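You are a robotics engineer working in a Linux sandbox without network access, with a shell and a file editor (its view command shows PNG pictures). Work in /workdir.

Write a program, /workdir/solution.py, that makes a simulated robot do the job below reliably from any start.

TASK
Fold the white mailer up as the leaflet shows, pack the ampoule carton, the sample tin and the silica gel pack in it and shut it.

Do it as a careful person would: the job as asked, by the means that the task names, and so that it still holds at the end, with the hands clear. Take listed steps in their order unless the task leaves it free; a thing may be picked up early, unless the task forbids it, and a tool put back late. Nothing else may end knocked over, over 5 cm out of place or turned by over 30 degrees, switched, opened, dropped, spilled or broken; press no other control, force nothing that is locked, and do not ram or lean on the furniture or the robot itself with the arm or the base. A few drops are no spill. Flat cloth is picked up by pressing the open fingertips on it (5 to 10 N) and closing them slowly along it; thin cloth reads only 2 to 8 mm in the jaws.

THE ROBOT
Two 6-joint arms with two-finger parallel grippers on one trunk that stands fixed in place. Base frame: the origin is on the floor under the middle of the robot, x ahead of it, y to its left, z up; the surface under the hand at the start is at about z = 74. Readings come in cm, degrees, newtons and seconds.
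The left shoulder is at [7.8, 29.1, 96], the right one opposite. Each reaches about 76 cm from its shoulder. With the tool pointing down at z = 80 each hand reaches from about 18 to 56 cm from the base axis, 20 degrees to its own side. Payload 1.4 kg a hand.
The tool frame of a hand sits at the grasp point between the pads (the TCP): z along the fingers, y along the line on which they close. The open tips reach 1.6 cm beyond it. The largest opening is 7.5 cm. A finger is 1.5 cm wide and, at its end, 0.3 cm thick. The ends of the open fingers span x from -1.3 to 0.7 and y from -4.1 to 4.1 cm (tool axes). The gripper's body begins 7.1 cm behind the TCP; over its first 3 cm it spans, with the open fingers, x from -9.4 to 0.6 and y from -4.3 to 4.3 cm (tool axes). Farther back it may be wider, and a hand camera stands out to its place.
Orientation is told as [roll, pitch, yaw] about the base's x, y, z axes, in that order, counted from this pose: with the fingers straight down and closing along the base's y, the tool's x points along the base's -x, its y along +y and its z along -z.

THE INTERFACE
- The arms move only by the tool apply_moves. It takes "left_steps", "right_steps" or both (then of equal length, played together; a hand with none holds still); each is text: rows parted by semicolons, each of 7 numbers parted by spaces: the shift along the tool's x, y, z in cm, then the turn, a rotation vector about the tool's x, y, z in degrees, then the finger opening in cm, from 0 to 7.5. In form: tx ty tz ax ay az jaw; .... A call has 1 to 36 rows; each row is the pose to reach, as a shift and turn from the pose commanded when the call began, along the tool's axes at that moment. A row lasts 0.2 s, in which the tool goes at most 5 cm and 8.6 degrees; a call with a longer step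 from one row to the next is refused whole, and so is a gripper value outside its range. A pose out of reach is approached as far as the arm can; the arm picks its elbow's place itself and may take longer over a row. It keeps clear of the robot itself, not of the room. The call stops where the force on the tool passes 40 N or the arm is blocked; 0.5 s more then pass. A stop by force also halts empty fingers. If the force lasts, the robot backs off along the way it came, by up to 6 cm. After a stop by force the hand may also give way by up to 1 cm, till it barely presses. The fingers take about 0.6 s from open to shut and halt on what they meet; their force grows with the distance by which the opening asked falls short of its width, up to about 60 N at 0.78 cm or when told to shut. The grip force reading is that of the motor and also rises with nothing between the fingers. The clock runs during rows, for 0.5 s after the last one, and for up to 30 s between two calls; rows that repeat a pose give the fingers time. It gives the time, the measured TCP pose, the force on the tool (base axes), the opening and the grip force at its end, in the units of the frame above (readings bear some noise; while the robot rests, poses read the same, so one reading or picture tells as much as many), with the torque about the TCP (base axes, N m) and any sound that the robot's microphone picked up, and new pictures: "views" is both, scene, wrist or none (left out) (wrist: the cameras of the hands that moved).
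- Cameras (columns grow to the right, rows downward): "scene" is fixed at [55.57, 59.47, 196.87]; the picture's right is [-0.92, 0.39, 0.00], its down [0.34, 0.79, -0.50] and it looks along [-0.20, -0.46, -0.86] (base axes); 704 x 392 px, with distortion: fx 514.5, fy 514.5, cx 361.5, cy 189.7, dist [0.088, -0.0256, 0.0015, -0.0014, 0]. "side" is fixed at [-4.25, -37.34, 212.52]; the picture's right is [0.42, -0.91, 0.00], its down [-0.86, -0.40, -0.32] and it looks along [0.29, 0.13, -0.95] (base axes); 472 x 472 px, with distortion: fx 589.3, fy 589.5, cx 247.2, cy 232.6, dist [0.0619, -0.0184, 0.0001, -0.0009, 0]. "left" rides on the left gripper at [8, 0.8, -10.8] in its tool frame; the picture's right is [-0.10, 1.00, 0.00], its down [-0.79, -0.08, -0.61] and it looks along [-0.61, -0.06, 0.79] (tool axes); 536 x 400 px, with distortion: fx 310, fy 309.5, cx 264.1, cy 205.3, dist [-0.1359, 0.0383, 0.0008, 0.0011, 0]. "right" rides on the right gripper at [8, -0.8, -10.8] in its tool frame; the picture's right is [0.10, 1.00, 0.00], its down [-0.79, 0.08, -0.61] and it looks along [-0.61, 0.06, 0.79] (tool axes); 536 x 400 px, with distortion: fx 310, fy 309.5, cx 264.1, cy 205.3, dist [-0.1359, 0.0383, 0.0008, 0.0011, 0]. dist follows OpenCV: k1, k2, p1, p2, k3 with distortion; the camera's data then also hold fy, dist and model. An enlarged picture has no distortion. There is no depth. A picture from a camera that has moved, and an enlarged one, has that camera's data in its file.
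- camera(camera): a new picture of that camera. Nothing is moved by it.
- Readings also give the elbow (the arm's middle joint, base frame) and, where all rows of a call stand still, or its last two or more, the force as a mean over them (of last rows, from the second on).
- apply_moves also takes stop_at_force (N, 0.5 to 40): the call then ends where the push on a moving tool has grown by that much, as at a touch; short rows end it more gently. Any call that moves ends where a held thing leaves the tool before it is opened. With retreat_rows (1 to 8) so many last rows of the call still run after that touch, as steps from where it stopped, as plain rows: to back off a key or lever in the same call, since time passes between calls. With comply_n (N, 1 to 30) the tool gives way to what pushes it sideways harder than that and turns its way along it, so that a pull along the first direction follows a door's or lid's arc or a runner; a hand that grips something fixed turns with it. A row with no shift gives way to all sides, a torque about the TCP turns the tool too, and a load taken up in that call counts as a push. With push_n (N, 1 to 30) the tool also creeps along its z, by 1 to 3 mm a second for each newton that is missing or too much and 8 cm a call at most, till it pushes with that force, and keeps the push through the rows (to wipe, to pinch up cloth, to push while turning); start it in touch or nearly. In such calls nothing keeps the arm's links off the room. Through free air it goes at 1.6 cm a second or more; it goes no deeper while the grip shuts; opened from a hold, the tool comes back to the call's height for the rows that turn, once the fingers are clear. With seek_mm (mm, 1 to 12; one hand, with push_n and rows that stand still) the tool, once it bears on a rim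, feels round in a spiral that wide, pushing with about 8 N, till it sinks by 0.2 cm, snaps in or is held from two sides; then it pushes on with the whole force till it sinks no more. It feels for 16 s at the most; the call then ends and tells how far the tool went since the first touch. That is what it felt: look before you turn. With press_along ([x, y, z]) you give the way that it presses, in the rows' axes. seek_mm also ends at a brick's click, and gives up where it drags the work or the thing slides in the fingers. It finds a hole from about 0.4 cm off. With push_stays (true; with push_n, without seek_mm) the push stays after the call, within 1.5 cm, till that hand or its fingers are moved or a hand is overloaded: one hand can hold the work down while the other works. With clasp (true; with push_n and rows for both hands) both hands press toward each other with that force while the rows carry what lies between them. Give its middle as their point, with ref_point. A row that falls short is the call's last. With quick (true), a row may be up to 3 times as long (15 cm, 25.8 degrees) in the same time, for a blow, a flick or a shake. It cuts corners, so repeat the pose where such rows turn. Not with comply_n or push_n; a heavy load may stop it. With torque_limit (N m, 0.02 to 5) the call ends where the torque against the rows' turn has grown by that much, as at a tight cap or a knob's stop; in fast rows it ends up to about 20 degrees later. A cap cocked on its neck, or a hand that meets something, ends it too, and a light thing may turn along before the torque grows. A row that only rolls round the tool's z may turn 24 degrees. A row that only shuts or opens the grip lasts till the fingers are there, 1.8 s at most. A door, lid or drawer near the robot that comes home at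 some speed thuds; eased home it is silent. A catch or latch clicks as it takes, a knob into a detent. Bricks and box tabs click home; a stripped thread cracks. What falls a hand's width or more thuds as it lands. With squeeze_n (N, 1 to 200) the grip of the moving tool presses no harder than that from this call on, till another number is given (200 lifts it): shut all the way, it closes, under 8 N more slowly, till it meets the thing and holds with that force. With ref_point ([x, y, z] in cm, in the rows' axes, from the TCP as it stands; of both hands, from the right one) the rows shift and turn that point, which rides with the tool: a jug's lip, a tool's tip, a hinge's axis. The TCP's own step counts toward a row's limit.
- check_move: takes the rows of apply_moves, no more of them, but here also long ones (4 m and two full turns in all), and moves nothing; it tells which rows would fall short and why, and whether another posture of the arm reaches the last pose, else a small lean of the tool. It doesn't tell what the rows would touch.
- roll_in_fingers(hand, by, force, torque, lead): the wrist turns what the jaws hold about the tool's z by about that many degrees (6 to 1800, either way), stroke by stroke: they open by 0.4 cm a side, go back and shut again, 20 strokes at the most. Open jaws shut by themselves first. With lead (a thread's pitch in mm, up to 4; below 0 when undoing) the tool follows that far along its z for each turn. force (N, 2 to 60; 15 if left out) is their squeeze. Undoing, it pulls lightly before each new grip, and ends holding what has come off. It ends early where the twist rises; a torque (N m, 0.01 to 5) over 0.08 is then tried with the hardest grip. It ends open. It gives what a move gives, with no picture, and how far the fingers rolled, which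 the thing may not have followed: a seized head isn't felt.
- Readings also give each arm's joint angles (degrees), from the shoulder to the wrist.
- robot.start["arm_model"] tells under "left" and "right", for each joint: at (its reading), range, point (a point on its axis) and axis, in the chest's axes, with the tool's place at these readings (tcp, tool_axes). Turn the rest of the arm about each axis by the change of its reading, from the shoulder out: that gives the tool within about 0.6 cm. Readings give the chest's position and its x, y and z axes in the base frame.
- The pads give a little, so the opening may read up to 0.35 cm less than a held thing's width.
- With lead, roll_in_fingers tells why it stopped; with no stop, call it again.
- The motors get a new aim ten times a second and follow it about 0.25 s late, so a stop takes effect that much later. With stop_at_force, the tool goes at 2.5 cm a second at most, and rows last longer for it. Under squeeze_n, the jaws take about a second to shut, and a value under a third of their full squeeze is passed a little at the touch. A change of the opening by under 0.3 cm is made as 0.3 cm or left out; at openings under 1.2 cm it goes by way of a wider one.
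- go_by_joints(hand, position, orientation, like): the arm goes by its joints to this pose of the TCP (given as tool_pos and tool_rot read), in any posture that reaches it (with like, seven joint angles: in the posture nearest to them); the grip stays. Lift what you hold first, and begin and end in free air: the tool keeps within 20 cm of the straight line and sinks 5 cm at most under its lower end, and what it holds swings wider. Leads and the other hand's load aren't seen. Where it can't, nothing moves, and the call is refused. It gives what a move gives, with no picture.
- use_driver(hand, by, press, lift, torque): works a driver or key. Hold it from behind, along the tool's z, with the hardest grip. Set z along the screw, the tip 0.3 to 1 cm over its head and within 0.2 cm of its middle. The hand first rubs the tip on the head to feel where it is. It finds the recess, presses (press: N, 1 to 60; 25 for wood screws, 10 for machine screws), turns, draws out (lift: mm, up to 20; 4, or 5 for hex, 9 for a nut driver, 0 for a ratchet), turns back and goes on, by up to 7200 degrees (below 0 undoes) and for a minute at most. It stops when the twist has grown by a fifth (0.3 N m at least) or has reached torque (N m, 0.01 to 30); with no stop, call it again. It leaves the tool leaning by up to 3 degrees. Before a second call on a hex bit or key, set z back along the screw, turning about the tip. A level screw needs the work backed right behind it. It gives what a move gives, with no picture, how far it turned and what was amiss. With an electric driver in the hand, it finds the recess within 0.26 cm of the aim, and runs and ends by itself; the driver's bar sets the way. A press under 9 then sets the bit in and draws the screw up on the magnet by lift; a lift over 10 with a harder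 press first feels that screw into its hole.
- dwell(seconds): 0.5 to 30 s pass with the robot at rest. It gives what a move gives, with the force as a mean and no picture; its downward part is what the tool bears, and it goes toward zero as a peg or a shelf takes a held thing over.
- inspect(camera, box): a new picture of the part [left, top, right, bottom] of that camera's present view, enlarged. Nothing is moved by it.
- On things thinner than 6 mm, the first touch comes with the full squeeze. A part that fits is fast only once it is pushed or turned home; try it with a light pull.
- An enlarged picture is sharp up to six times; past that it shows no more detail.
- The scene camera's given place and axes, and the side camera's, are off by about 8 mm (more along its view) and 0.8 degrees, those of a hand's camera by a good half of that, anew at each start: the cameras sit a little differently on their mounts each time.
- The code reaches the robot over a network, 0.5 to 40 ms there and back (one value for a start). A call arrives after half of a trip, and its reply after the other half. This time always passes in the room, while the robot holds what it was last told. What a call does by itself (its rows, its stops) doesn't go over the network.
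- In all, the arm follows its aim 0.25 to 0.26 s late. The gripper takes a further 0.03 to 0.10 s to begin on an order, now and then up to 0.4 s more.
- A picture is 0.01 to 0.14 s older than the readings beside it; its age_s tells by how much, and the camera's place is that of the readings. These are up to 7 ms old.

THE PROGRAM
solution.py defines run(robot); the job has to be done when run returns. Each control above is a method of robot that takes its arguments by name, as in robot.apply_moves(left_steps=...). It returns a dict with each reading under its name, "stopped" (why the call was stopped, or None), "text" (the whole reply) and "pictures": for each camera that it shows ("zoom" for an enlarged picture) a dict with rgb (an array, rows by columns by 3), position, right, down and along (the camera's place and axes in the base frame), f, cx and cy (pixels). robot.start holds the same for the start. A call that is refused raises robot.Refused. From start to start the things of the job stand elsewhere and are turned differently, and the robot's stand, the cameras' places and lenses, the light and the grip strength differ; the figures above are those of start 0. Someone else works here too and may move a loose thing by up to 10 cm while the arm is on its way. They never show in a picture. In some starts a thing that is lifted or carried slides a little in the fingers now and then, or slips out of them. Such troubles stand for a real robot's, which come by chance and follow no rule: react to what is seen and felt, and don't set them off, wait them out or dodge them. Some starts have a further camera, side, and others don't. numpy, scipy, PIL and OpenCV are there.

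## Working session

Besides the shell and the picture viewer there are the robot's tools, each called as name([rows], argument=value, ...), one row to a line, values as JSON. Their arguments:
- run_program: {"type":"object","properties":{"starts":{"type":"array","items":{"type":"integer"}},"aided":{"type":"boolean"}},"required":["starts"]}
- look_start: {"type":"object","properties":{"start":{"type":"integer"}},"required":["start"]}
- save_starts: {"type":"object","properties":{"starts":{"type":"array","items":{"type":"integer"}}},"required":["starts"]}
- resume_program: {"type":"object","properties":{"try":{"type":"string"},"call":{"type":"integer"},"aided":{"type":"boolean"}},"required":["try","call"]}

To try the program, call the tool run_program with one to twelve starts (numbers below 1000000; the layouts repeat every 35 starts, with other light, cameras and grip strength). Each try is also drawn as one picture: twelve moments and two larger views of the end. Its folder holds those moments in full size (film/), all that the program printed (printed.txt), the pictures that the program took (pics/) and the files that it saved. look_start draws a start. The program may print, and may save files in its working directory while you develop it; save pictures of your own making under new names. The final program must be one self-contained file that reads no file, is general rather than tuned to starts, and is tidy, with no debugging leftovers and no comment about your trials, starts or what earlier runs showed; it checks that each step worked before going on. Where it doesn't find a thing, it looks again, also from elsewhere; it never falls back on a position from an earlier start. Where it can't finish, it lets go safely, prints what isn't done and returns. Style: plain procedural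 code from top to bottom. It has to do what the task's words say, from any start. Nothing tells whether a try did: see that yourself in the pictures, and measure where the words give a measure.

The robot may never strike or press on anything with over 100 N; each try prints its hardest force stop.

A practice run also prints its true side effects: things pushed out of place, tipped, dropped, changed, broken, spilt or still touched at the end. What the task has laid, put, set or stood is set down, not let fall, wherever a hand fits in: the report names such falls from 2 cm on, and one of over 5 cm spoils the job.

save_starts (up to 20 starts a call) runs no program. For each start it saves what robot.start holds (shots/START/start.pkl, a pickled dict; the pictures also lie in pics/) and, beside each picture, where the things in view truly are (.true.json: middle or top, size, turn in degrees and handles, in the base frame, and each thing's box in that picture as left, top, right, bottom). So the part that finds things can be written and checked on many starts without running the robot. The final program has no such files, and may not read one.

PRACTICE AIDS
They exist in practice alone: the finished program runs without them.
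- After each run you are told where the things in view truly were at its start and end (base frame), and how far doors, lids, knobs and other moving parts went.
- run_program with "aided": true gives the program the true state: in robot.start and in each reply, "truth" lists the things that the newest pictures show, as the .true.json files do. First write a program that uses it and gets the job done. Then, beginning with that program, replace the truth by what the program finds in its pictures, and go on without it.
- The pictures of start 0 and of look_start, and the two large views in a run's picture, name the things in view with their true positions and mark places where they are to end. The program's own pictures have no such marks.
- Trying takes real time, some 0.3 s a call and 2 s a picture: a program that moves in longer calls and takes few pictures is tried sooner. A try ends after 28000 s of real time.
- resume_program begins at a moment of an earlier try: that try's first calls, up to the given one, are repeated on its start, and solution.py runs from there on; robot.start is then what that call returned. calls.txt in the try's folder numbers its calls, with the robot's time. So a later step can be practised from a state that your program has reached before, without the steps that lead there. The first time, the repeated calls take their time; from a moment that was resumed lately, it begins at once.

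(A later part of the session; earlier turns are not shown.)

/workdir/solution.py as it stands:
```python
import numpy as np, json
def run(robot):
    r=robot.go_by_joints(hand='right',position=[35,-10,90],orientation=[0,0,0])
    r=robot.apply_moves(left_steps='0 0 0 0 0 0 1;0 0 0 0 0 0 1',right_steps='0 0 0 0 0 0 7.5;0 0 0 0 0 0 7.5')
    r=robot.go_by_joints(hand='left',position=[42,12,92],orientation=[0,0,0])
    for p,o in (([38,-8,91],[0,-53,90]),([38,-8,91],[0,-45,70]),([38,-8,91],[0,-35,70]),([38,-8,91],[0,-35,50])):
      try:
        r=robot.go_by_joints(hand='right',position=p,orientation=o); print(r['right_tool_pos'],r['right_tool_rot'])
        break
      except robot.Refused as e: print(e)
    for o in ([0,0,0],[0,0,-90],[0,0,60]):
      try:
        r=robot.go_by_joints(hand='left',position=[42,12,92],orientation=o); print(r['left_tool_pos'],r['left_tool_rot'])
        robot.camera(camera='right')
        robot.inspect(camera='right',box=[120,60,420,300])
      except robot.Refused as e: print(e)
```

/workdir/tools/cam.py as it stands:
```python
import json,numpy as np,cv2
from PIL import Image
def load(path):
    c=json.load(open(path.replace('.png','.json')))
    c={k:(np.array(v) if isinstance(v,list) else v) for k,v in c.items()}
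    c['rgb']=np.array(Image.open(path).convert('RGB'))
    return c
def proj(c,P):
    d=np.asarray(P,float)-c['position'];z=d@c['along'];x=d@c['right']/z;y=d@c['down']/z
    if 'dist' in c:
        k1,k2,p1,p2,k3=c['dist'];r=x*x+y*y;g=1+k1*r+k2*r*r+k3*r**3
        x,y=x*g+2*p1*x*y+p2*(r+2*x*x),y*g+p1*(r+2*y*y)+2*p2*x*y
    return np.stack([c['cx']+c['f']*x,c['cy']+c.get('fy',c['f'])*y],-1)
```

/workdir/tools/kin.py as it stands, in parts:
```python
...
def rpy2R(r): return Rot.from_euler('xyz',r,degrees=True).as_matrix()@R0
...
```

View /workdir/tmp/a.png

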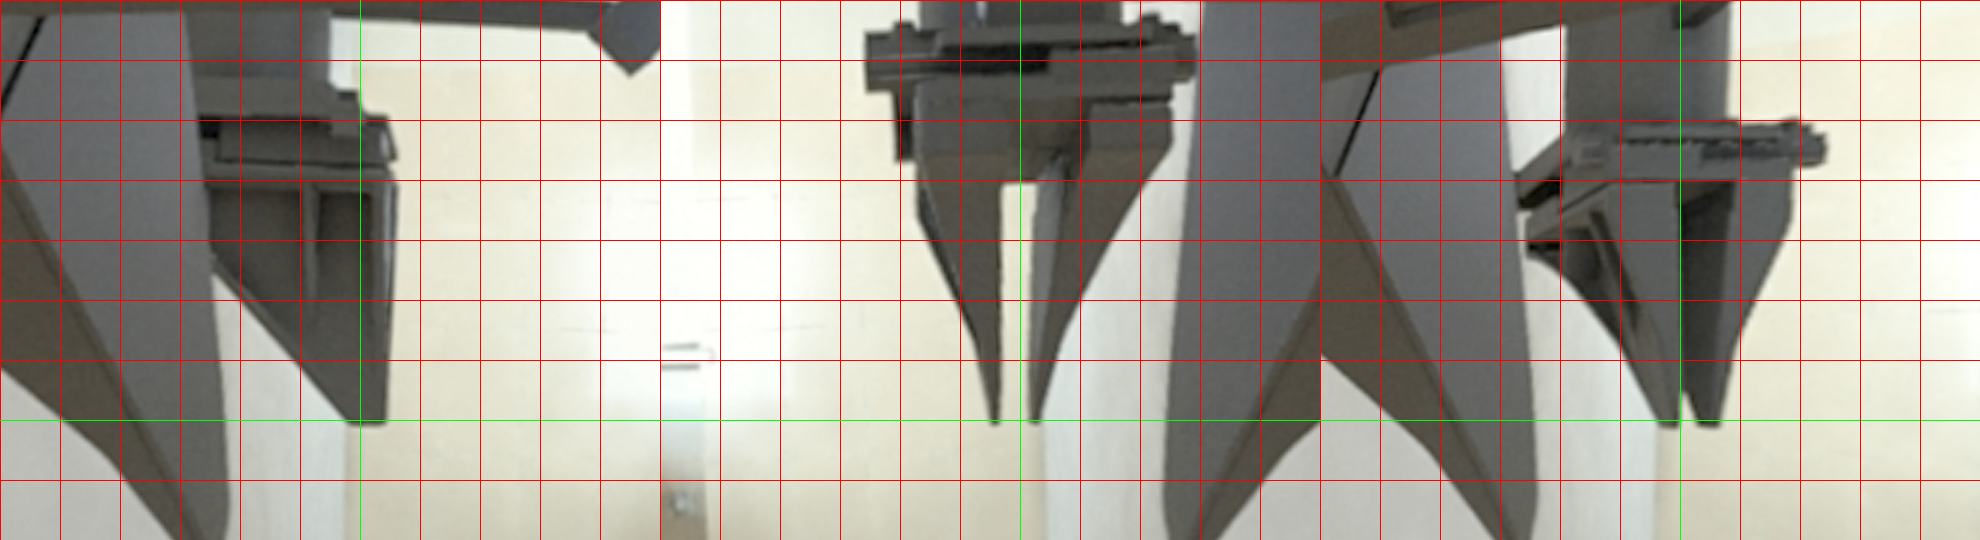

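View /workdir/tmp/m.png

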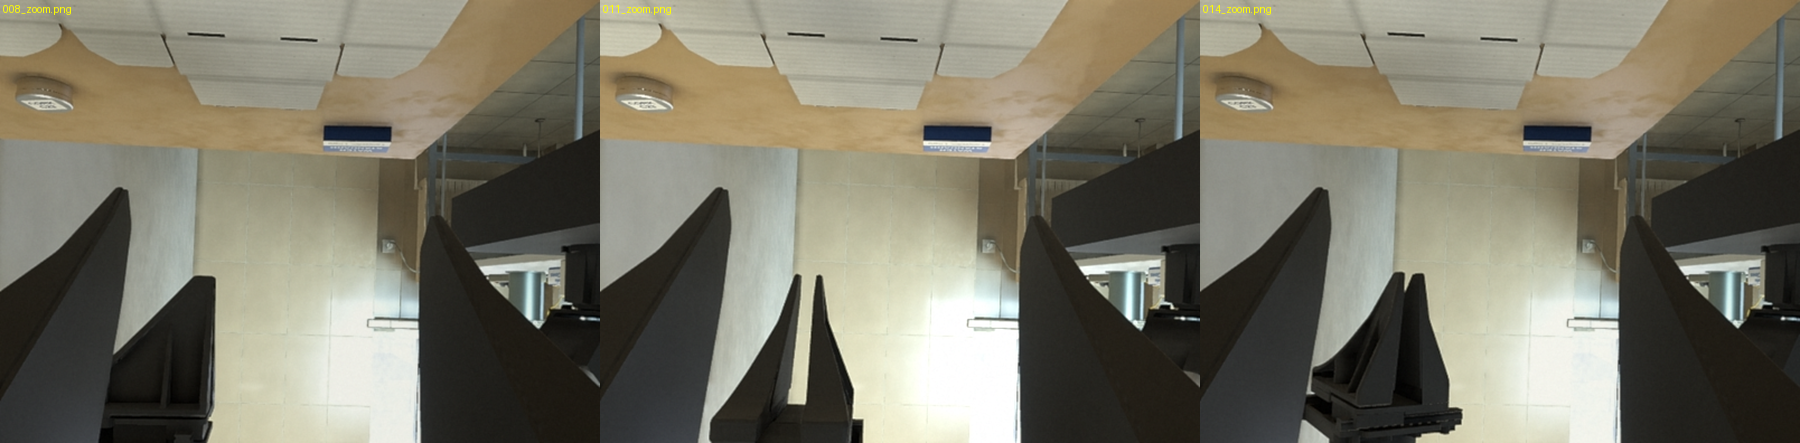

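```bash
cd /workdir; mkdir -p src exp
cat > src/model.py <<'E'
# ---------------------------------------------------------------- the mailer's shape
TABLE = 74.0
CARD = 0.25


def mirrored(outline):
    return [(-x, y) for x, y in outline]


def flipped(outline):
    return [(x, -y) for x, y in outline]


def make_panels():
    """Name -> (parent, point on the crease, crease direction, outline), all as on the flat blank.

    x runs to the mailer's right and y toward its lid. A positive angle folds a panel up."""
    ear = [(9.0, 6.15), (14.2, 6.25), (14.55, 6.65), (14.55, 10.6), (12.05, 12.0), (9.0, 12.25)]
    wall = [(9.32, -6.05), (15.83, -6.05), (15.83, 6.05), (9.32, 6.05)]
    top = [(15.83, -5.7), (16.5, -5.7), (16.5, 5.7), (15.83, 5.7)]
    inner = [(16.5, -5.68), (22.92, -5.37), (22.92, 5.37), (16.5, 5.68)]
    wing = [(8.21, 12.65), (9.8, 13.1), (11.2, 14.1), (12.6, 15.7), (13.88, 17.7), (13.88, 21.45), (8.21, 23.4)]
    tuck = [(7.83, 23.84), (7.83, 27.8), (7.25, 29.1), (5.9, 29.7)]
    notch = [(1.0, -12.42), (0.7, -11.7), (0.0, -11.42), (-0.7, -11.7), (-1.0, -12.42)]
    panels = {
        "base": (None, (0, 0), (1, 0), [(-9.32, -5.9), (9.32, -5.9), (9.32, 5.9), (-9.32, 5.9)]),
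        "front": ("base", (0, -5.9), (-1, 0), [(-9.0, -12.42), (-9.0, -5.9), (9.0, -5.9), (9.0, -12.42)] + notch),
        "back": ("base", (0, 5.9), (1, 0), [(-9.0, 5.9), (9.0, 5.9), (9.0, 12.4), (-9.0, 12.4)]),
        "lid": ("back", (0, 12.4), (1, 0), [(-8.21, 12.4), (8.21, 12.4), (8.21, 23.84), (-8.21, 23.84)]),
        "tuck": ("lid", (0, 23.84), (1, 0), tuck + mirrored(tuck)[::-1]),
    }
    for name, s in (("R", 1), ("L", -1)):
        side = list if s > 0 else mirrored
        panels["front ear " + name] = ("front", (9.0 * s, 0), (0, -s), side(flipped(ear)))
        panels["back ear " + name] = ("back", (9.0 * s, 0), (0, -s), side(ear))
        panels["wall " + name] = ("base", (9.32 * s, 0), (0, -s), side(wall))
        panels["top " + name] = ("wall " + name, (15.83 * s, 0), (0, -s), side(top))
        panels["inner " + name] = ("top " + name, (16.5 * s, 0), (0, -s), side(inner))
        panels["wing " + name] = ("lid", (8.21 * s, 0), (0, -s), side(wing))
    return panels


PANELS = make_panels()
E
cat > exp/cal.py <<'E'
import numpy as np, json, pickle
def run(robot):
    T={t['name']:t for t in robot.start['truth']}
    c=np.array(T['white mailer']['centre'])
    log=[{k:v for k,v in robot.start.items() if k!='pictures'}]
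    rng=np.random.default_rng(1)
    from scipy.spatial.transform import Rotation as Rot
    for hand,s in (('left',1),('right',-1)):
        other='right' if s>0 else 'left'
        robot.go_by_joints(hand=other,position=[24,-s*32,95],orientation=[0,0,0])
        n=0
        while n<16:
            o=[rng.uniform(-25,25),rng.uniform(-35,20),-s*rng.uniform(-40,100)]
            R=Rot.from_euler('xyz',o,degrees=True).as_matrix()@np.diag([-1.,1,-1])
            z=rng.uniform(79,90)
            d=R@np.array([-.35,0,.93]); cam=R@np.array([8,0,-10.8])
            t=(74-z-cam[2])/d[2]; p=c+np.r_[rng.uniform(-5,5,2),0]-cam-t*d; p[2]=z
            if p[0]<25: continue
            try: r=robot.go_by_joints(hand=hand,position=list(p),orientation=o)
            except robot.Refused: continue
            r=robot.apply_moves(**{hand+'_steps':'0 0 0 0 0 0 %g'%(0 if n%2 else 7.5)},views='wrist')
            r['cmd']=(hand,p,o); log.append(r); n+=1
    pickle.dump(log,open('log.pkl','wb'))
E
cp exp/cal.py solution.py
```

```text
(no output)
```

run_program(starts=[19,5], aided=true)

```text
start 19: the program ran to its end; ended at 80 s after 89 calls; force stops 0; side effects: none; picture: runs/007_start19/film.png
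truly, at the start (base frame, cm): white mailer middle [40.1, 6.0, 74.1], turned -89.0 degrees; ampoule carton middle [29.4, 35.9, 74.8], turned 7.0 degrees; white mailer inside top [40.5, 6.0, 74.3], turned -89.0 degrees; sample tin middle [58.5, 27.0, 74.8], turned -166.0 degrees; silica gel pack middle [37.7, -22.4, 74.8], turned 93.0 degrees; white mailer left front ear middle [30.9, 17.5, 74.1], turned to -0.0 degrees (shut 90.0, open 0.0); white mailer left wall top middle [39.9, 22.2, 74.1], turned to 0.0 degrees (shut 90.0, open 0.0); white mailer left outer wall middle [39.9, 18.6, 74.1], turned to -0.0 degrees (shut 90.0, open 0.0); white mailer left inner wall middle [39.8, 25.7, 74.1], turned to 0.0 degrees (shut 90.0, open 0.0); white mailer right front ear middle [31.3, -5.7, 74.1], turned to -0.0 degrees (shut 90.0, open 0.0); white mailer front wall middle [31.0, 5.9, 74.1], turned to 0.0 degrees (shut 90.0, open 0.0); white mailer left back ear middle [49.0, 17.8, 74.1], turned to 0.0 degrees (shut 90.0, open 0.0); white mailer right outer wall middle [40.3, -6.6, 74.1], turned to -0.0 degrees (shut 90.0, open 0.0); white mailer right wall top middle [40.4, -10.2, 74.1], turned to 0.0 degrees (shut 90.0, open 0.0); white mailer right inner wall middle [40.4, -13.7, 74.1], turned to 0.0 degrees (shut 90.0, open 0.0); white mailer back wall middle [49.3, 6.2, 74.1], turned to -0.0 degrees (shut 90.0, open 0.0)
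truly, at the end (base frame, cm): white mailer middle [40.1, 6.0, 74.1], turned -89.0 degrees; ampoule carton middle [29.4, 35.9, 74.8], turned 7.0 degrees; white mailer inside top [40.5, 6.0, 74.3], turned -89.0 degrees; sample tin middle [58.5, 27.0, 74.8], turned -166.0 degrees; silica gel pack middle [37.7, -22.4, 74.8], turned 93.0 degrees; white mailer front wall middle [31.0, 5.9, 74.1], turned to 0.0 degrees (shut 90.0, open 0.0); white mailer right front ear middle [31.3, -5.7, 74.1], turned to -0.0 degrees (shut 90.0, open 0.0); white mailer right outer wall middle [40.3, -6.6, 74.1], turned to -0.0 degrees (shut 90.0, open 0.0); white mailer right wall top middle [40.4, -10.2, 74.1], turned to 0.0 degrees (shut 90.0, open 0.0); white mailer right inner wall middle [40.4, -13.7, 74.1], turned to 0.0 degrees (shut 90.0, open 0.0); white mailer right back ear middle [49.3, -5.5, 74.1], turned to 0.0 degrees (shut 90.0, open 0.0); white mailer back wall middle [49.3, 6.2, 74.1], turned to -0.0 degrees (shut 90.0, open 0.0); white mailer left front ear middle [30.9, 17.5, 74.1], turned to -0.0 degrees (shut 90.0, open 0.0); white mailer left outer wall middle [39.9, 18.6, 74.1], turned to -0.0 degrees (shut 90.0, open 0.0); white mailer left back ear middle [49.0, 17.8, 74.1], turned to 0.0 degrees (shut 90.0, open 0.0); white mailer left wall top middle [39.9, 22.2, 74.1], turned to 0.0 degrees (shut 90.0, open 0.0)
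truly, parts that move: white mailer left front ear turns from 90 (shut) to 0 (open) degrees: -0 at the start, -0 to -0 on the way, -0 at the end; white mailer left wall top turns from 90 (shut) to 0 (open) degrees: 0 at the start, 0 to 0 on the way, 0 at the end; white mailer left outer wall turns from 90 (shut) to 0 (open) degrees: -0 at the start, -0 to -0 on the way, -0 at the end; white mailer left inner wall turns from 90 (shut) to 0 (open) degrees: 0 at the start, 0 to 0 on the way, 0 at the end; white mailer right front ear turns from 90 (shut) to 0 (open) degrees: -0 at the start, -0 to -0 on the way, -0 at the end; white mailer front wall turns from 90 (shut) to 0 (open) degrees: 0 at the start, 0 to 0 on the way, 0 at the end; white mailer left back ear turns from 90 (shut) to 0 (open) degrees: 0 at the start, 0 to 0 on the way, 0 at the end; white mailer right outer wall turns from 90 (shut) to 0 (open) degrees: -0 at the start, -0 to -0 on the way, -0 at the end

start 5: the program ran to its end; ended at 83 s after 75 calls; force stops 0; side effects: none; picture: runs/007_start5/film.png
truly, at the start (base frame, cm): white mailer middle [35.9, -1.4, 74.1], turned -77.0 degrees; ampoule carton middle [27.2, 26.9, 74.8], turned 8.0 degrees; white mailer inside top [36.3, -1.3, 74.3], turned -77.0 degrees; sample tin middle [35.2, 38.1, 74.8], turned -43.0 degrees; silica gel pack middle [27.6, -31.3, 74.8], turned 17.0 degrees; white mailer left inner wall middle [31.5, 17.9, 74.1], turned to 0.0 degrees (shut 90.0, open 0.0); white mailer left wall top middle [32.3, 14.4, 74.1], turned to 0.0 degrees (shut 90.0, open 0.0); white mailer front wall middle [27.0, -3.4, 74.1], turned to 0.0 degrees (shut 90.0, open 0.0); white mailer left back ear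 middle [42.1, 12.0, 74.1], turned to 0.0 degrees (shut 90.0, open 0.0); white mailer right front ear middle [29.7, -14.7, 74.1], turned to -0.0 degrees (shut 90.0, open 0.0); white mailer left outer wall middle [33.1, 10.9, 74.1], turned to -0.0 degrees (shut 90.0, open 0.0); white mailer left front ear middle [24.5, 8.0, 74.1], turned to -0.0 degrees (shut 90.0, open 0.0); white mailer right outer wall middle [38.7, -13.6, 74.1], turned to -0.0 degrees (shut 90.0, open 0.0); white mailer left lid wing middle [51.3, 13.0, 74.1], turned to 0.0 degrees (shut 90.0, open 0.0); white mailer right wall top middle [39.5, -17.1, 74.1], turned to 0.0 degrees (shut 90.0, open 0.0); white mailer back wall middle [44.8, 0.7, 74.1], turned to -0.0 degrees (shut 90.0, open 0.0)
truly, at the end (base frame, cm): white mailer middle [35.9, -1.4, 74.1], turned -77.0 degrees; ampoule carton middle [27.2, 26.9, 74.8], turned 8.0 degrees; white mailer inside top [36.3, -1.3, 74.3], turned -77.0 degrees; sample tin middle [35.2, 38.1, 74.8], turned -43.0 degrees; silica gel pack middle [27.6, -31.3, 74.8], turned 17.0 degrees; white mailer right front ear middle [29.7, -14.7, 74.1], turned to -0.0 degrees (shut 90.0, open 0.0); white mailer right outer wall middle [38.7, -13.6, 74.1], turned to -0.0 degrees (shut 90.0, open 0.0); white mailer front wall middle [27.0, -3.4, 74.1], turned to 0.0 degrees (shut 90.0, open 0.0); white mailer right wall top middle [39.5, -17.1, 74.1], turned to 0.0 degrees (shut 90.0, open 0.0); white mailer right inner wall middle [40.3, -20.6, 74.1], turned to 0.0 degrees (shut 90.0, open 0.0); white mailer right back ear middle [47.3, -10.7, 74.1], turned to 0.0 degrees (shut 90.0, open 0.0); white mailer back wall middle [44.8, 0.7, 74.1], turned to -0.0 degrees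 (shut 90.0, open 0.0); white mailer left front ear middle [24.5, 8.0, 74.1], turned to -0.0 degrees (shut 90.0, open 0.0); white mailer left inner wall middle [31.5, 17.9, 74.1], turned to 0.0 degrees (shut 90.0, open 0.0); white mailer left outer wall middle [33.1, 10.9, 74.1], turned to -0.0 degrees (shut 90.0, open 0.0); white mailer left wall top middle [32.3, 14.4, 74.1], turned to 0.0 degrees (shut 90.0, open 0.0)
truly, parts that move: white mailer left inner wall turns from 90 (shut) to 0 (open) degrees: 0 at the start, 0 to 0 on the way, 0 at the end; white mailer left wall top turns from 90 (shut) to 0 (open) degrees: 0 at the start, 0 to 0 on the way, 0 at the end; white mailer front wall turns from 90 (shut) to 0 (open) degrees: 0 at the start, 0 to 0 on the way, 0 at the end; white mailer left back ear turns from 90 (shut) to 0 (open) degrees: 0 at the start, 0 to 0 on the way, 0 at the end; white mailer right front ear turns from 90 (shut) to 0 (open) degrees: -0 at the start, -0 to -0 on the way, -0 at the end; white mailer left outer wall turns from 90 (shut) to 0 (open) degrees: -0 at the start, -0 to -0 on the way, -0 at the end; white mailer left front ear turns from 90 (shut) to 0 (open) degrees: -0 at the start, -0 to -0 on the way, -0 at the end; white mailer right outer wall turns from 90 (shut) to 0 (open) degrees: -0 at the start, -0 to -0 on the way, -0 at the end
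```

```bash
cd /workdir; cat > tools/calfit.py <<'E'
import sys,pickle,cv2,numpy as np
sys.path.insert(0,'tools')
from cam import *; from kin import *
from scipy.ndimage import map_coordinates
exec(open('src/model.py').read())
np.set_printoptions(precision=2,suppress=True,linewidth=170)
def outline_pts(step=0.5):
    P=[];N=[]
    polys=[np.array(v[3],np.float32) for v in PANELS.values()]
    def inside(p): return any(cv2.pointPolygonTest(q,(float(p[0]),float(p[1])),False)>=0 for q in polys)
    for q in polys:
        for a,b in zip(q,np.roll(q,-1,0)):
            L=np.linalg.norm(b-a);t=(b-a)/L;n=np.array([t[1],-t[0]])
            k=max(1,int(L/step))
            for i in range(k):
                p=a+(b-a)*(i+.5)/k
                for sg in(1,-1):
                    if not inside(p+sg*n*.1) and not inside(p+sg*n*.8):
                        if abs(p[0])>22.8 and 1.9<abs(p[1])<4.4: continue
                        P.append([*p,CARD]);N.append([*(sg*n),0])
    for sx in(1,-1):
        for sy in(1,-1):
            for y in(2.3,2.8,3.4,4.0):
                for e in(1,-1): P.append([sx*8.75+e*.24,sy*y,CARD]);N.append([-e,0,0])
            for y,e in((1.9,1),(4.4,-1)): P.append([sx*8.75,sy*y,CARD]);N.append([0,e*sy,0])
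    return np.array(P),np.array(N)
P0,N0=outline_pts()
def moved(c,x):
    R=Rot.from_rotvec(x[3:]).as_matrix();d=dict(c)
    d['position']=c['position']+x[:3]
    for k in('right','down','along'): d[k]=R@c[k]
    return d
def fit(c,P,N,draw=None):
    im=cv2.GaussianBlur(c['rgb'].astype(np.float32),(0,0),0.7);B=im[...,2];G=im[...,0]
    x=np.zeros(6);H,W=B.shape
    for it,rad in enumerate([40,40,30,20,20,12,8,5,3,3,3]):
        d=moved(c,x);u=proj(d,P);n=proj(d,P+.01*N)-u;t=proj(d,P+.01*np.cross(N,[0,0,1]))-u
        t/=np.linalg.norm(t,axis=1)[:,None];n-=t*(n*t).sum(1)[:,None];n/=np.linalg.norm(n,axis=1)[:,None]
        D=P-d['position'];ok=(u[:,0]>3)&(u[:,0]<W-4)&(u[:,1]>3)&(u[:,1]<H-4)&(D@d['along']>.6*np.linalg.norm(D,axis=1))
        s=np.arange(-rad-2,rad+2.1,.5);pts=u[:,None]+s[None,:,None]*n[:,None]
        v=map_coordinates(B,[pts[...,1],pts[...,0]],order=1,mode='nearest');r=map_coordinates(G,[pts[...,1],pts[...,0]],order=1,mode='nearest')
        g=(v[:,2:-6]-v[:,6:-2])*(r[:,8:]>85)*(v[:,:-8]>.75*r[:,:-8]);ss=s[4:-4]
        g2=g*(1-.5*(ss/rad)**2);k=np.clip(g2.argmax(1),1,len(ss)-2);I=np.arange(len(k))
        a,b,e=g[I,k-1],g[I,k],g[I,k+1];off=ss[k]+.5*np.clip(.5*(a-e)/np.minimum(a-2*b+e,-1e-6),-1,1)
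        ok&=b>15
        J=np.stack([((proj(moved(c,x+np.eye(6)[j]*1e-4),P)-u)*n).sum(1)/1e-4 for j in range(6)],1)[ok];o=off[ok]
        dx=np.zeros(6);Pr=np.diag(1/np.array([1,1,1,.06,.06,.06])**2)*(rad/6)**2*(9 if rad>10 else 1)
        for _ in range(6):
            w=1/(1+((o-J@dx)/(rad/6))**2);dx=np.linalg.solve(J.T@(J*w[:,None])+Pr,J.T@(w*o)-Pr@x)
        x+=dx
    res=o-J@dx
    if draw is not None:
        m=c['rgb'].copy()
        for p in u[ok]: cv2.circle(m,(int(p[0]+.5),int(p[1]+.5)),1,(255,0,0),-1)
        for p in proj(c,P)[ok]: cv2.circle(m,(int(p[0]+.5),int(p[1]+.5)),0,(0,0,255),-1)
        draw.append(m)
    return x,ok.sum(),np.median(abs(res)),(J,res,ok)
def truepose(T):
    T={t['name']:t for t in T};m=T['white mailer'];c=np.array(m['centre']);a0=np.radians(m['yaw']);es=[];ws=[]
    for k,t in T.items():
        if 'outer wall' in k or 'inner wall' in k or 'wall top' in k:
            d=np.array(t['pivot'])-c; sg=1 if 'right' in k else -1
            es.append(((np.arctan2(sg*d[1],sg*d[0])-a0+np.pi)%(2*np.pi)-np.pi));ws.append(d@d)
    return np.r_[c[:2],74.0],a0+np.average(es,weights=ws)
if __name__=='__main__':
  for run in sys.argv[1:]:
    log=pickle.load(open(run+'/log.pkl','rb'));c,a=truepose(log[0]['truth']);R=Rot.from_rotvec([0,0,a]).as_matrix()
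    dr=[];out=[]
    for r in log[1:]:
        h=r['cmd'][0];cam=r['pictures'][h]
        x,n,res,_=fit(cam,P0@R.T+c,N0@R.T,dr)
        tp=np.array(r[h+'_tool_pos']);Rt=rpy2R(r[h+'_tool_rot']);dR=Rot.from_rotvec(x[3:]).as_matrix()
        dt=cam['position']+x[:3]+dR@(tp-cam['position'])-tp
        print(h[0],n,'%.2f'%res,'dTCP',dt,'rot',np.degrees(x[3:]),'tool',Rt.T@np.degrees(x[3:]),np.array(r[h+'_joint angles'])[[0,1,3,4,5,6]].round())
        out.append((h,x,n,res,{k:v for k,v in r.items() if k!='pictures'},{k:v for k,v in cam.items() if k!='rgb'}))
    pickle.dump((log[0],out),open(run+'/fit.pkl','wb'))
    Image.fromarray(np.vstack([np.hstack(dr[i*8:i*8+4]) for i in range(3)])).save('tmp/a.png')
E
python3 tools/calfit.py runs/007_start19 runs/007_start5
```

```text
l 135 0.28 dTCP [0.37 0.17 0.47] rot [ 1.29 -0.81 -0.08] tool [-1.47  0.    0.43] [ 41.  46.  83.  39. 107.   4.]
l 169 0.35 dTCP [0.71 0.53 0.12] rot [ 1.59 -0.83  0.01] tool [-1.6  -0.78 -0.13] [29. 45. 76. 62. 79. 27.]
l 176 0.14 dTCP [0.43 0.16 0.33] rot [1.09 0.03 0.15] tool [-0.46  0.97 -0.25] [ 19.  36.  95.  46.  65. -48.]
l 184 0.24 dTCP [0.76 0.06 0.42] rot [ 1.06 -1.02 -0.32] tool [-1.47 -0.27  0.1 ] [ 46.  48.  78.  63. 112.  11.]
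l 265 0.22 dTCP [0.23 0.39 0.43] rot [ 0.98 -0.25  0.41] tool [-0.94  0.55  0.05] [ 21.  -1. 132.  23.  79. -23.]
l 163 0.29 dTCP [0.45 0.27 0.23] rot [ 1.33 -0.31 -0.03] tool [-1.32  0.32  0.05] [18. 48. 81. 48. 67. -7.]
l 187 0.20 dTCP [0.24 0.09 0.4 ] rot [ 1.16 -0.09  0.1 ] tool [-0.35  1.11  0.12] [ 27.  18. 115.  30.  77. -47.]
l 236 0.22 dTCP [ 0.52 -0.08  0.38] rot [ 0.88  0.14 -0.18] tool [ 0.07  0.9  -0.07] [  8.  44.  66.  76.  57. -78.]
l 249 0.22 dTCP [0.29 0.36 0.31] rot [0.93 0.13 0.43] tool [-0.65  0.77 -0.23] [ 14.  12. 121.  25.  61. -34.]
l 151 0.26 dTCP [ 0.61 -0.18  0.21] rot [ 1.   -0.85 -0.24] tool [-1.12  0.74  0.05] [ 32.  49.  56.  85.  79. -42.]
l 138 0.29 dTCP [0.32 0.18 0.5 ] rot [ 1.22 -0.64 -0.19] tool [-1.27  0.18  0.54] [ 40.  40.  97.  31. 109.  -3.]
l 161 0.20 dTCP [0.16 0.42 0.3 ] rot [ 1.13 -0.49  0.4 ] tool [-0.86  0.91  0.33] [ 40.  18. 132.  -6.  87. -30.]
l 155 0.21 dTCP [0.34 0.46 0.47] rot [ 1.51 -0.79 -0.  ] tool [-1.51 -0.47  0.64] [ 44.  34. 107.  21. 110.  28.]
l 193 0.34 dTCP [0.6  0.51 0.2 ] rot [ 1.37 -0.25  0.11] tool [-1.39  0.03 -0.12] [21. 40. 78. 59. 71.  8.]
l 123 0.23 dTCP [ 0.42 -0.13  0.35] rot [ 1.37 -0.62 -0.05] tool [-0.99  1.06  0.41] [ 50.  42.  84.  46. 107. -24.]
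l 173 0.18 dTCP [0.52 0.18 0.53] rot [ 1.45 -1.27 -0.29] tool [-1.15 -1.56  0.13] [ 46.  48.  82.  58. 122.  56.]
r 189 0.26 dTCP [ 1.2  -0.44 -1.06] rot [-3.06  1.29 -0.3 ] tool [ 2.52  2.08 -0.64] [ 46.  28. 105.  18.  96.  29.]
r 168 0.28 dTCP [ 1.32 -0.95 -1.08] rot [-2.89  1.56 -0.29] tool [ 3.29 -0.01 -0.15] [43. 32. 94. 42. 94. 71.]
r 239 0.23 dTCP [ 1.28 -0.5  -1.22] rot [-3.04  1.22 -0.43] tool [3.03 1.28 0.27] [ 44.  18. 111.  27.  82.  42.]
r 258 0.24 dTCP [ 1.32 -0.71 -1.2 ] rot [-3.09  1.05 -0.19] tool [ 3.21  0.54 -0.28] [ 49.  20. 102.  42.  92.  58.]
r 158 0.24 dTCP [ 1.34 -0.51 -1.08] rot [-3.45  0.76 -0.31] tool [ 2.17  2.42 -1.42] [ 56.  49.  71.  44. 114.  18.]
r 210 0.28 dTCP [ 1.51 -0.59 -1.11] rot [-3.66  0.13 -0.13] tool [ 1.91  2.51 -1.86] [ 69.  36.  90.  36. 118.  15.]
r 242 0.31 dTCP [ 0.72 -0.19 -1.1 ] rot [-2.88  1.26 -0.66] tool [ 0.45  3.18 -0.09] [ 42.  11. 124.  14.  90. -18.]
r 143 0.27 dTCP [ 1.16 -0.73 -1.09] rot [-2.68  1.08  0.06] tool [2.88 0.2  0.07] [41. 54. 61. 70. 89. 59.]
r 219 0.26 dTCP [ 1.49 -0.73 -0.94] rot [-3.06  0.84 -0.19] tool [ 2.41  1.91 -0.81] [ 56.  40.  72.  65. 108.  32.]
r 260 0.21 dTCP [ 1.98 -1.15 -0.96] rot [-3.45  0.49 -0.36] tool [ 3.   -0.67 -1.68] [ 66.  19. 104.  40. 121.  84.]
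r 185 0.24 dTCP [ 1.76 -0.92 -0.87] rot [-2.77  0.75 -0.05] tool [ 2.58  0.85 -0.95] [ 57.  58.  40.  85. 112.  53.]
r 138 0.34 dTCP [ 1.16 -0.68 -1.18] rot [-2.47  1.86 -0.23] tool [3.01 0.61 0.44] [32. 38. 99. 25. 79. 57.]
r 174 0.29 dTCP [ 1.09 -1.24 -1.27] rot [-2.61  1.43  0.01] tool [ 2.96 -0.33 -0.1 ] [44. 64. 30. 79. 90. 79.]
r 119 0.35 dTCP [ 1.42 -1.03 -1.29] rot [-2.9   1.48 -0.06] tool [3.2  0.51 0.31] [45. 61. 57. 56. 84. 62.]
r 241 0.18 dTCP [ 1.41 -0.68 -1.14] rot [-2.88  1.17 -0.22] tool [ 2.36  1.97 -0.47] [49. 25. 94. 40. 96. 31.]
r 222 0.26 dTCP [ 1.04 -0.43 -1.08] rot [-3.05  0.92 -0.34] tool [ 1.28  2.85 -0.71] [ 50.  29. 117.   2.  97.   1.]
l 130 0.39 dTCP [ 0.2   0.11 -0.16] rot [ 2.23 -1.12  2.25] tool [-2.88  0.9  -1.48] [ 51.  53.  72.  48. 109.  14.]
l 189 0.26 dTCP [ 0.48  0.08 -0.27] rot [ 3.7  -0.35  2.29] tool [-3.34 -0.59 -2.75] [40. 46. 74. 61. 78. 38.]
l 174 0.20 dTCP [-0.36  0.34 -0.17] rot [2.94 0.83 2.63] tool [-1.38  2.33 -2.99] [ 31.  33. 100.  39.  66. -35.]
l 178 0.27 dTCP [ 0.45  0.04 -0.11] rot [ 2.25 -2.26  1.47] tool [-3.    0.22 -1.8 ] [ 56.  57.  61.  75. 110.  21.]
l 275 0.21 dTCP [-0.06  0.27 -0.35] rot [1.87 0.52 3.08] tool [-2.25  1.76 -2.26] [ 39.  -2. 132.  21.  87.  -7.]
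l 164 0.17 dTCP [ 0.05  0.08 -0.17] rot [3.12 1.03 2.54] tool [-2.67  1.18 -2.96] [29. 45. 86. 40. 68.  5.]
l 168 0.18 dTCP [-0.19  0.42 -0.3 ] rot [2.26 0.27 2.91] tool [-1.24  2.47 -2.47] [ 42.  19. 113.  28.  82. -34.]
l 216 0.16 dTCP [-0.4   0.35 -0.04] rot [2.8  1.72 2.29] tool [-0.13  2.27 -3.3 ] [ 18.  36.  80.  64.  56. -65.]
l 233 0.23 dTCP [-0.13  0.16 -0.42] rot [2.06 1.62 3.08] tool [-1.79  2.08 -2.97] [ 30.   8. 126.  17.  68. -18.]
l 152 0.20 dTCP [-0.03  0.25  0.1 ] rot [ 3.08 -0.97  2.07] tool [-1.84  2.07 -2.65] [ 42.  52.  51.  85.  78. -31.]
l 161 0.31 dTCP [ 0.14  0.24 -0.2 ] rot [ 1.95 -1.29  2.15] tool [-2.69  0.89 -1.43] [ 50.  45.  86.  40. 111.   8.]
l 156 0.13 dTCP [ 0.19  0.54 -0.5 ] rot [1.7  0.21 3.03] tool [-1.77  2.33 -1.88] [ 54.  22. 126.  -3.  95. -18.]
l 154 0.20 dTCP [ 0.54  0.3  -0.29] rot [ 1.98 -1.26  2.56] tool [-3.12 -0.46 -1.45] [ 56.  40.  96.  31. 113.  40.]
l 194 0.29 dTCP [ 0.21  0.03 -0.21] rot [3.32 0.91 2.45] tool [-3.03  0.73 -2.85] [32. 38. 82. 54. 72. 20.]
l 143 0.23 dTCP [ 0.13  0.48 -0.23] rot [ 1.9  -1.72  2.12] tool [-2.2   1.93 -1.59] [ 60.  52.  67.  57. 108. -14.]
l 164 0.16 dTCP [ 0.9  -0.04 -0.2 ] rot [ 2.22 -2.4   1.63] tool [-2.5  -1.98 -1.77] [ 56.  57.  65.  71. 120.  68.]
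r 197 0.25 dTCP [-0.97  0.87  1.05] rot [ 2.64 -2.24 -2.86] tool [-0.51 -3.34  2.96] [ 42.  13. 127.  11.  94.  26.]
r 129 0.24 dTCP [-0.8   0.55 -0.01] rot [ 1.16 -3.78 -2.33] tool [ 2.26 -3.02  2.61] [ 44.  67.  38.  87.  89. -17.]
r 205 0.16 dTCP [-1.02  1.62  0.04] rot [ 3.57 -3.79 -2.36] tool [-2.33 -2.37  4.65] [ 60.  47.  76.  64. 120.  66.]
r 213 0.29 dTCP [-0.47  1.    0.85] rot [ 1.81 -3.15 -2.88] tool [-2.72 -2.38  2.92] [ 39.  17. 117.  34.  93.  67.]
r 202 0.21 dTCP [-0.48  0.95  0.24] rot [ 0.25 -3.59 -2.57] tool [-0.53 -3.61  2.51] [34. 46. 65. 75. 86. 32.]
r 242 0.19 dTCP [-0.75  0.57  1.  ] rot [ 1.83 -2.24 -2.72] tool [-1.13 -3.3   1.9 ] [ 39.   1. 130.  25.  79.  37.]
r 116 0.18 dTCP [-0.86  0.7   0.22] rot [ 0.89 -3.26 -2.65] tool [ 0.87 -3.5   2.34] [44. 60. 52. 71. 83. 11.]
r 165 0.31 dTCP [-0.26  1.02  0.31] rot [ 1.24 -3.88 -2.71] tool [-2.98 -2.    3.32] [37. 50. 64. 70. 98. 75.]
r 261 0.19 dTCP [-0.73  0.93  0.94] rot [ 2.29 -2.76 -2.94] tool [-2.18 -2.94  2.84] [ 45.   3. 123.  38.  92.  55.]
r 171 0.21 dTCP [-0.52 -0.23 -0.01] rot [-0.88 -2.67 -1.89] tool [ 3.27 -0.02  0.87] [ 25.  61.  44.  86.  60. -62.]
r 201 0.29 dTCP [-0.23  1.08  0.14] rot [ 0.29 -3.78 -2.41] tool [-2.75 -2.6   2.42] [36. 49. 69. 71. 85. 71.]
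r 178 0.22 dTCP [-1.41  1.15  0.59] rot [ 3.44 -2.73 -2.45] tool [ 0.03 -3.22  3.86] [ 55.  31. 102.  31. 114.  17.]
r 165 0.24 dTCP [-0.69  0.21  0.09] rot [-0.36 -3.52 -2.52] tool [ 2.46 -3.01  1.93] [ 30.  68.  39.  83.  74. -14.]
r 202 0.28 dTCP [-0.59  1.5   0.02] rot [ 2.12 -4.27 -2.21] tool [-3.15 -2.4   3.46] [ 48.  49.  61.  83. 102.  70.]
r 215 0.23 dTCP [-0.7   1.57 -0.11] rot [ 2.68 -4.58 -1.95] tool [-3.79 -1.73  3.82] [ 52.  54.  55.  88. 108.  84.]
r 269 0.23 dTCP [-0.94  0.21  1.02] rot [ 2.33 -2.19 -2.77] tool [ 2.17 -2.65  2.47] [ 36.  -6. 141.  13.  87. -23.]
```

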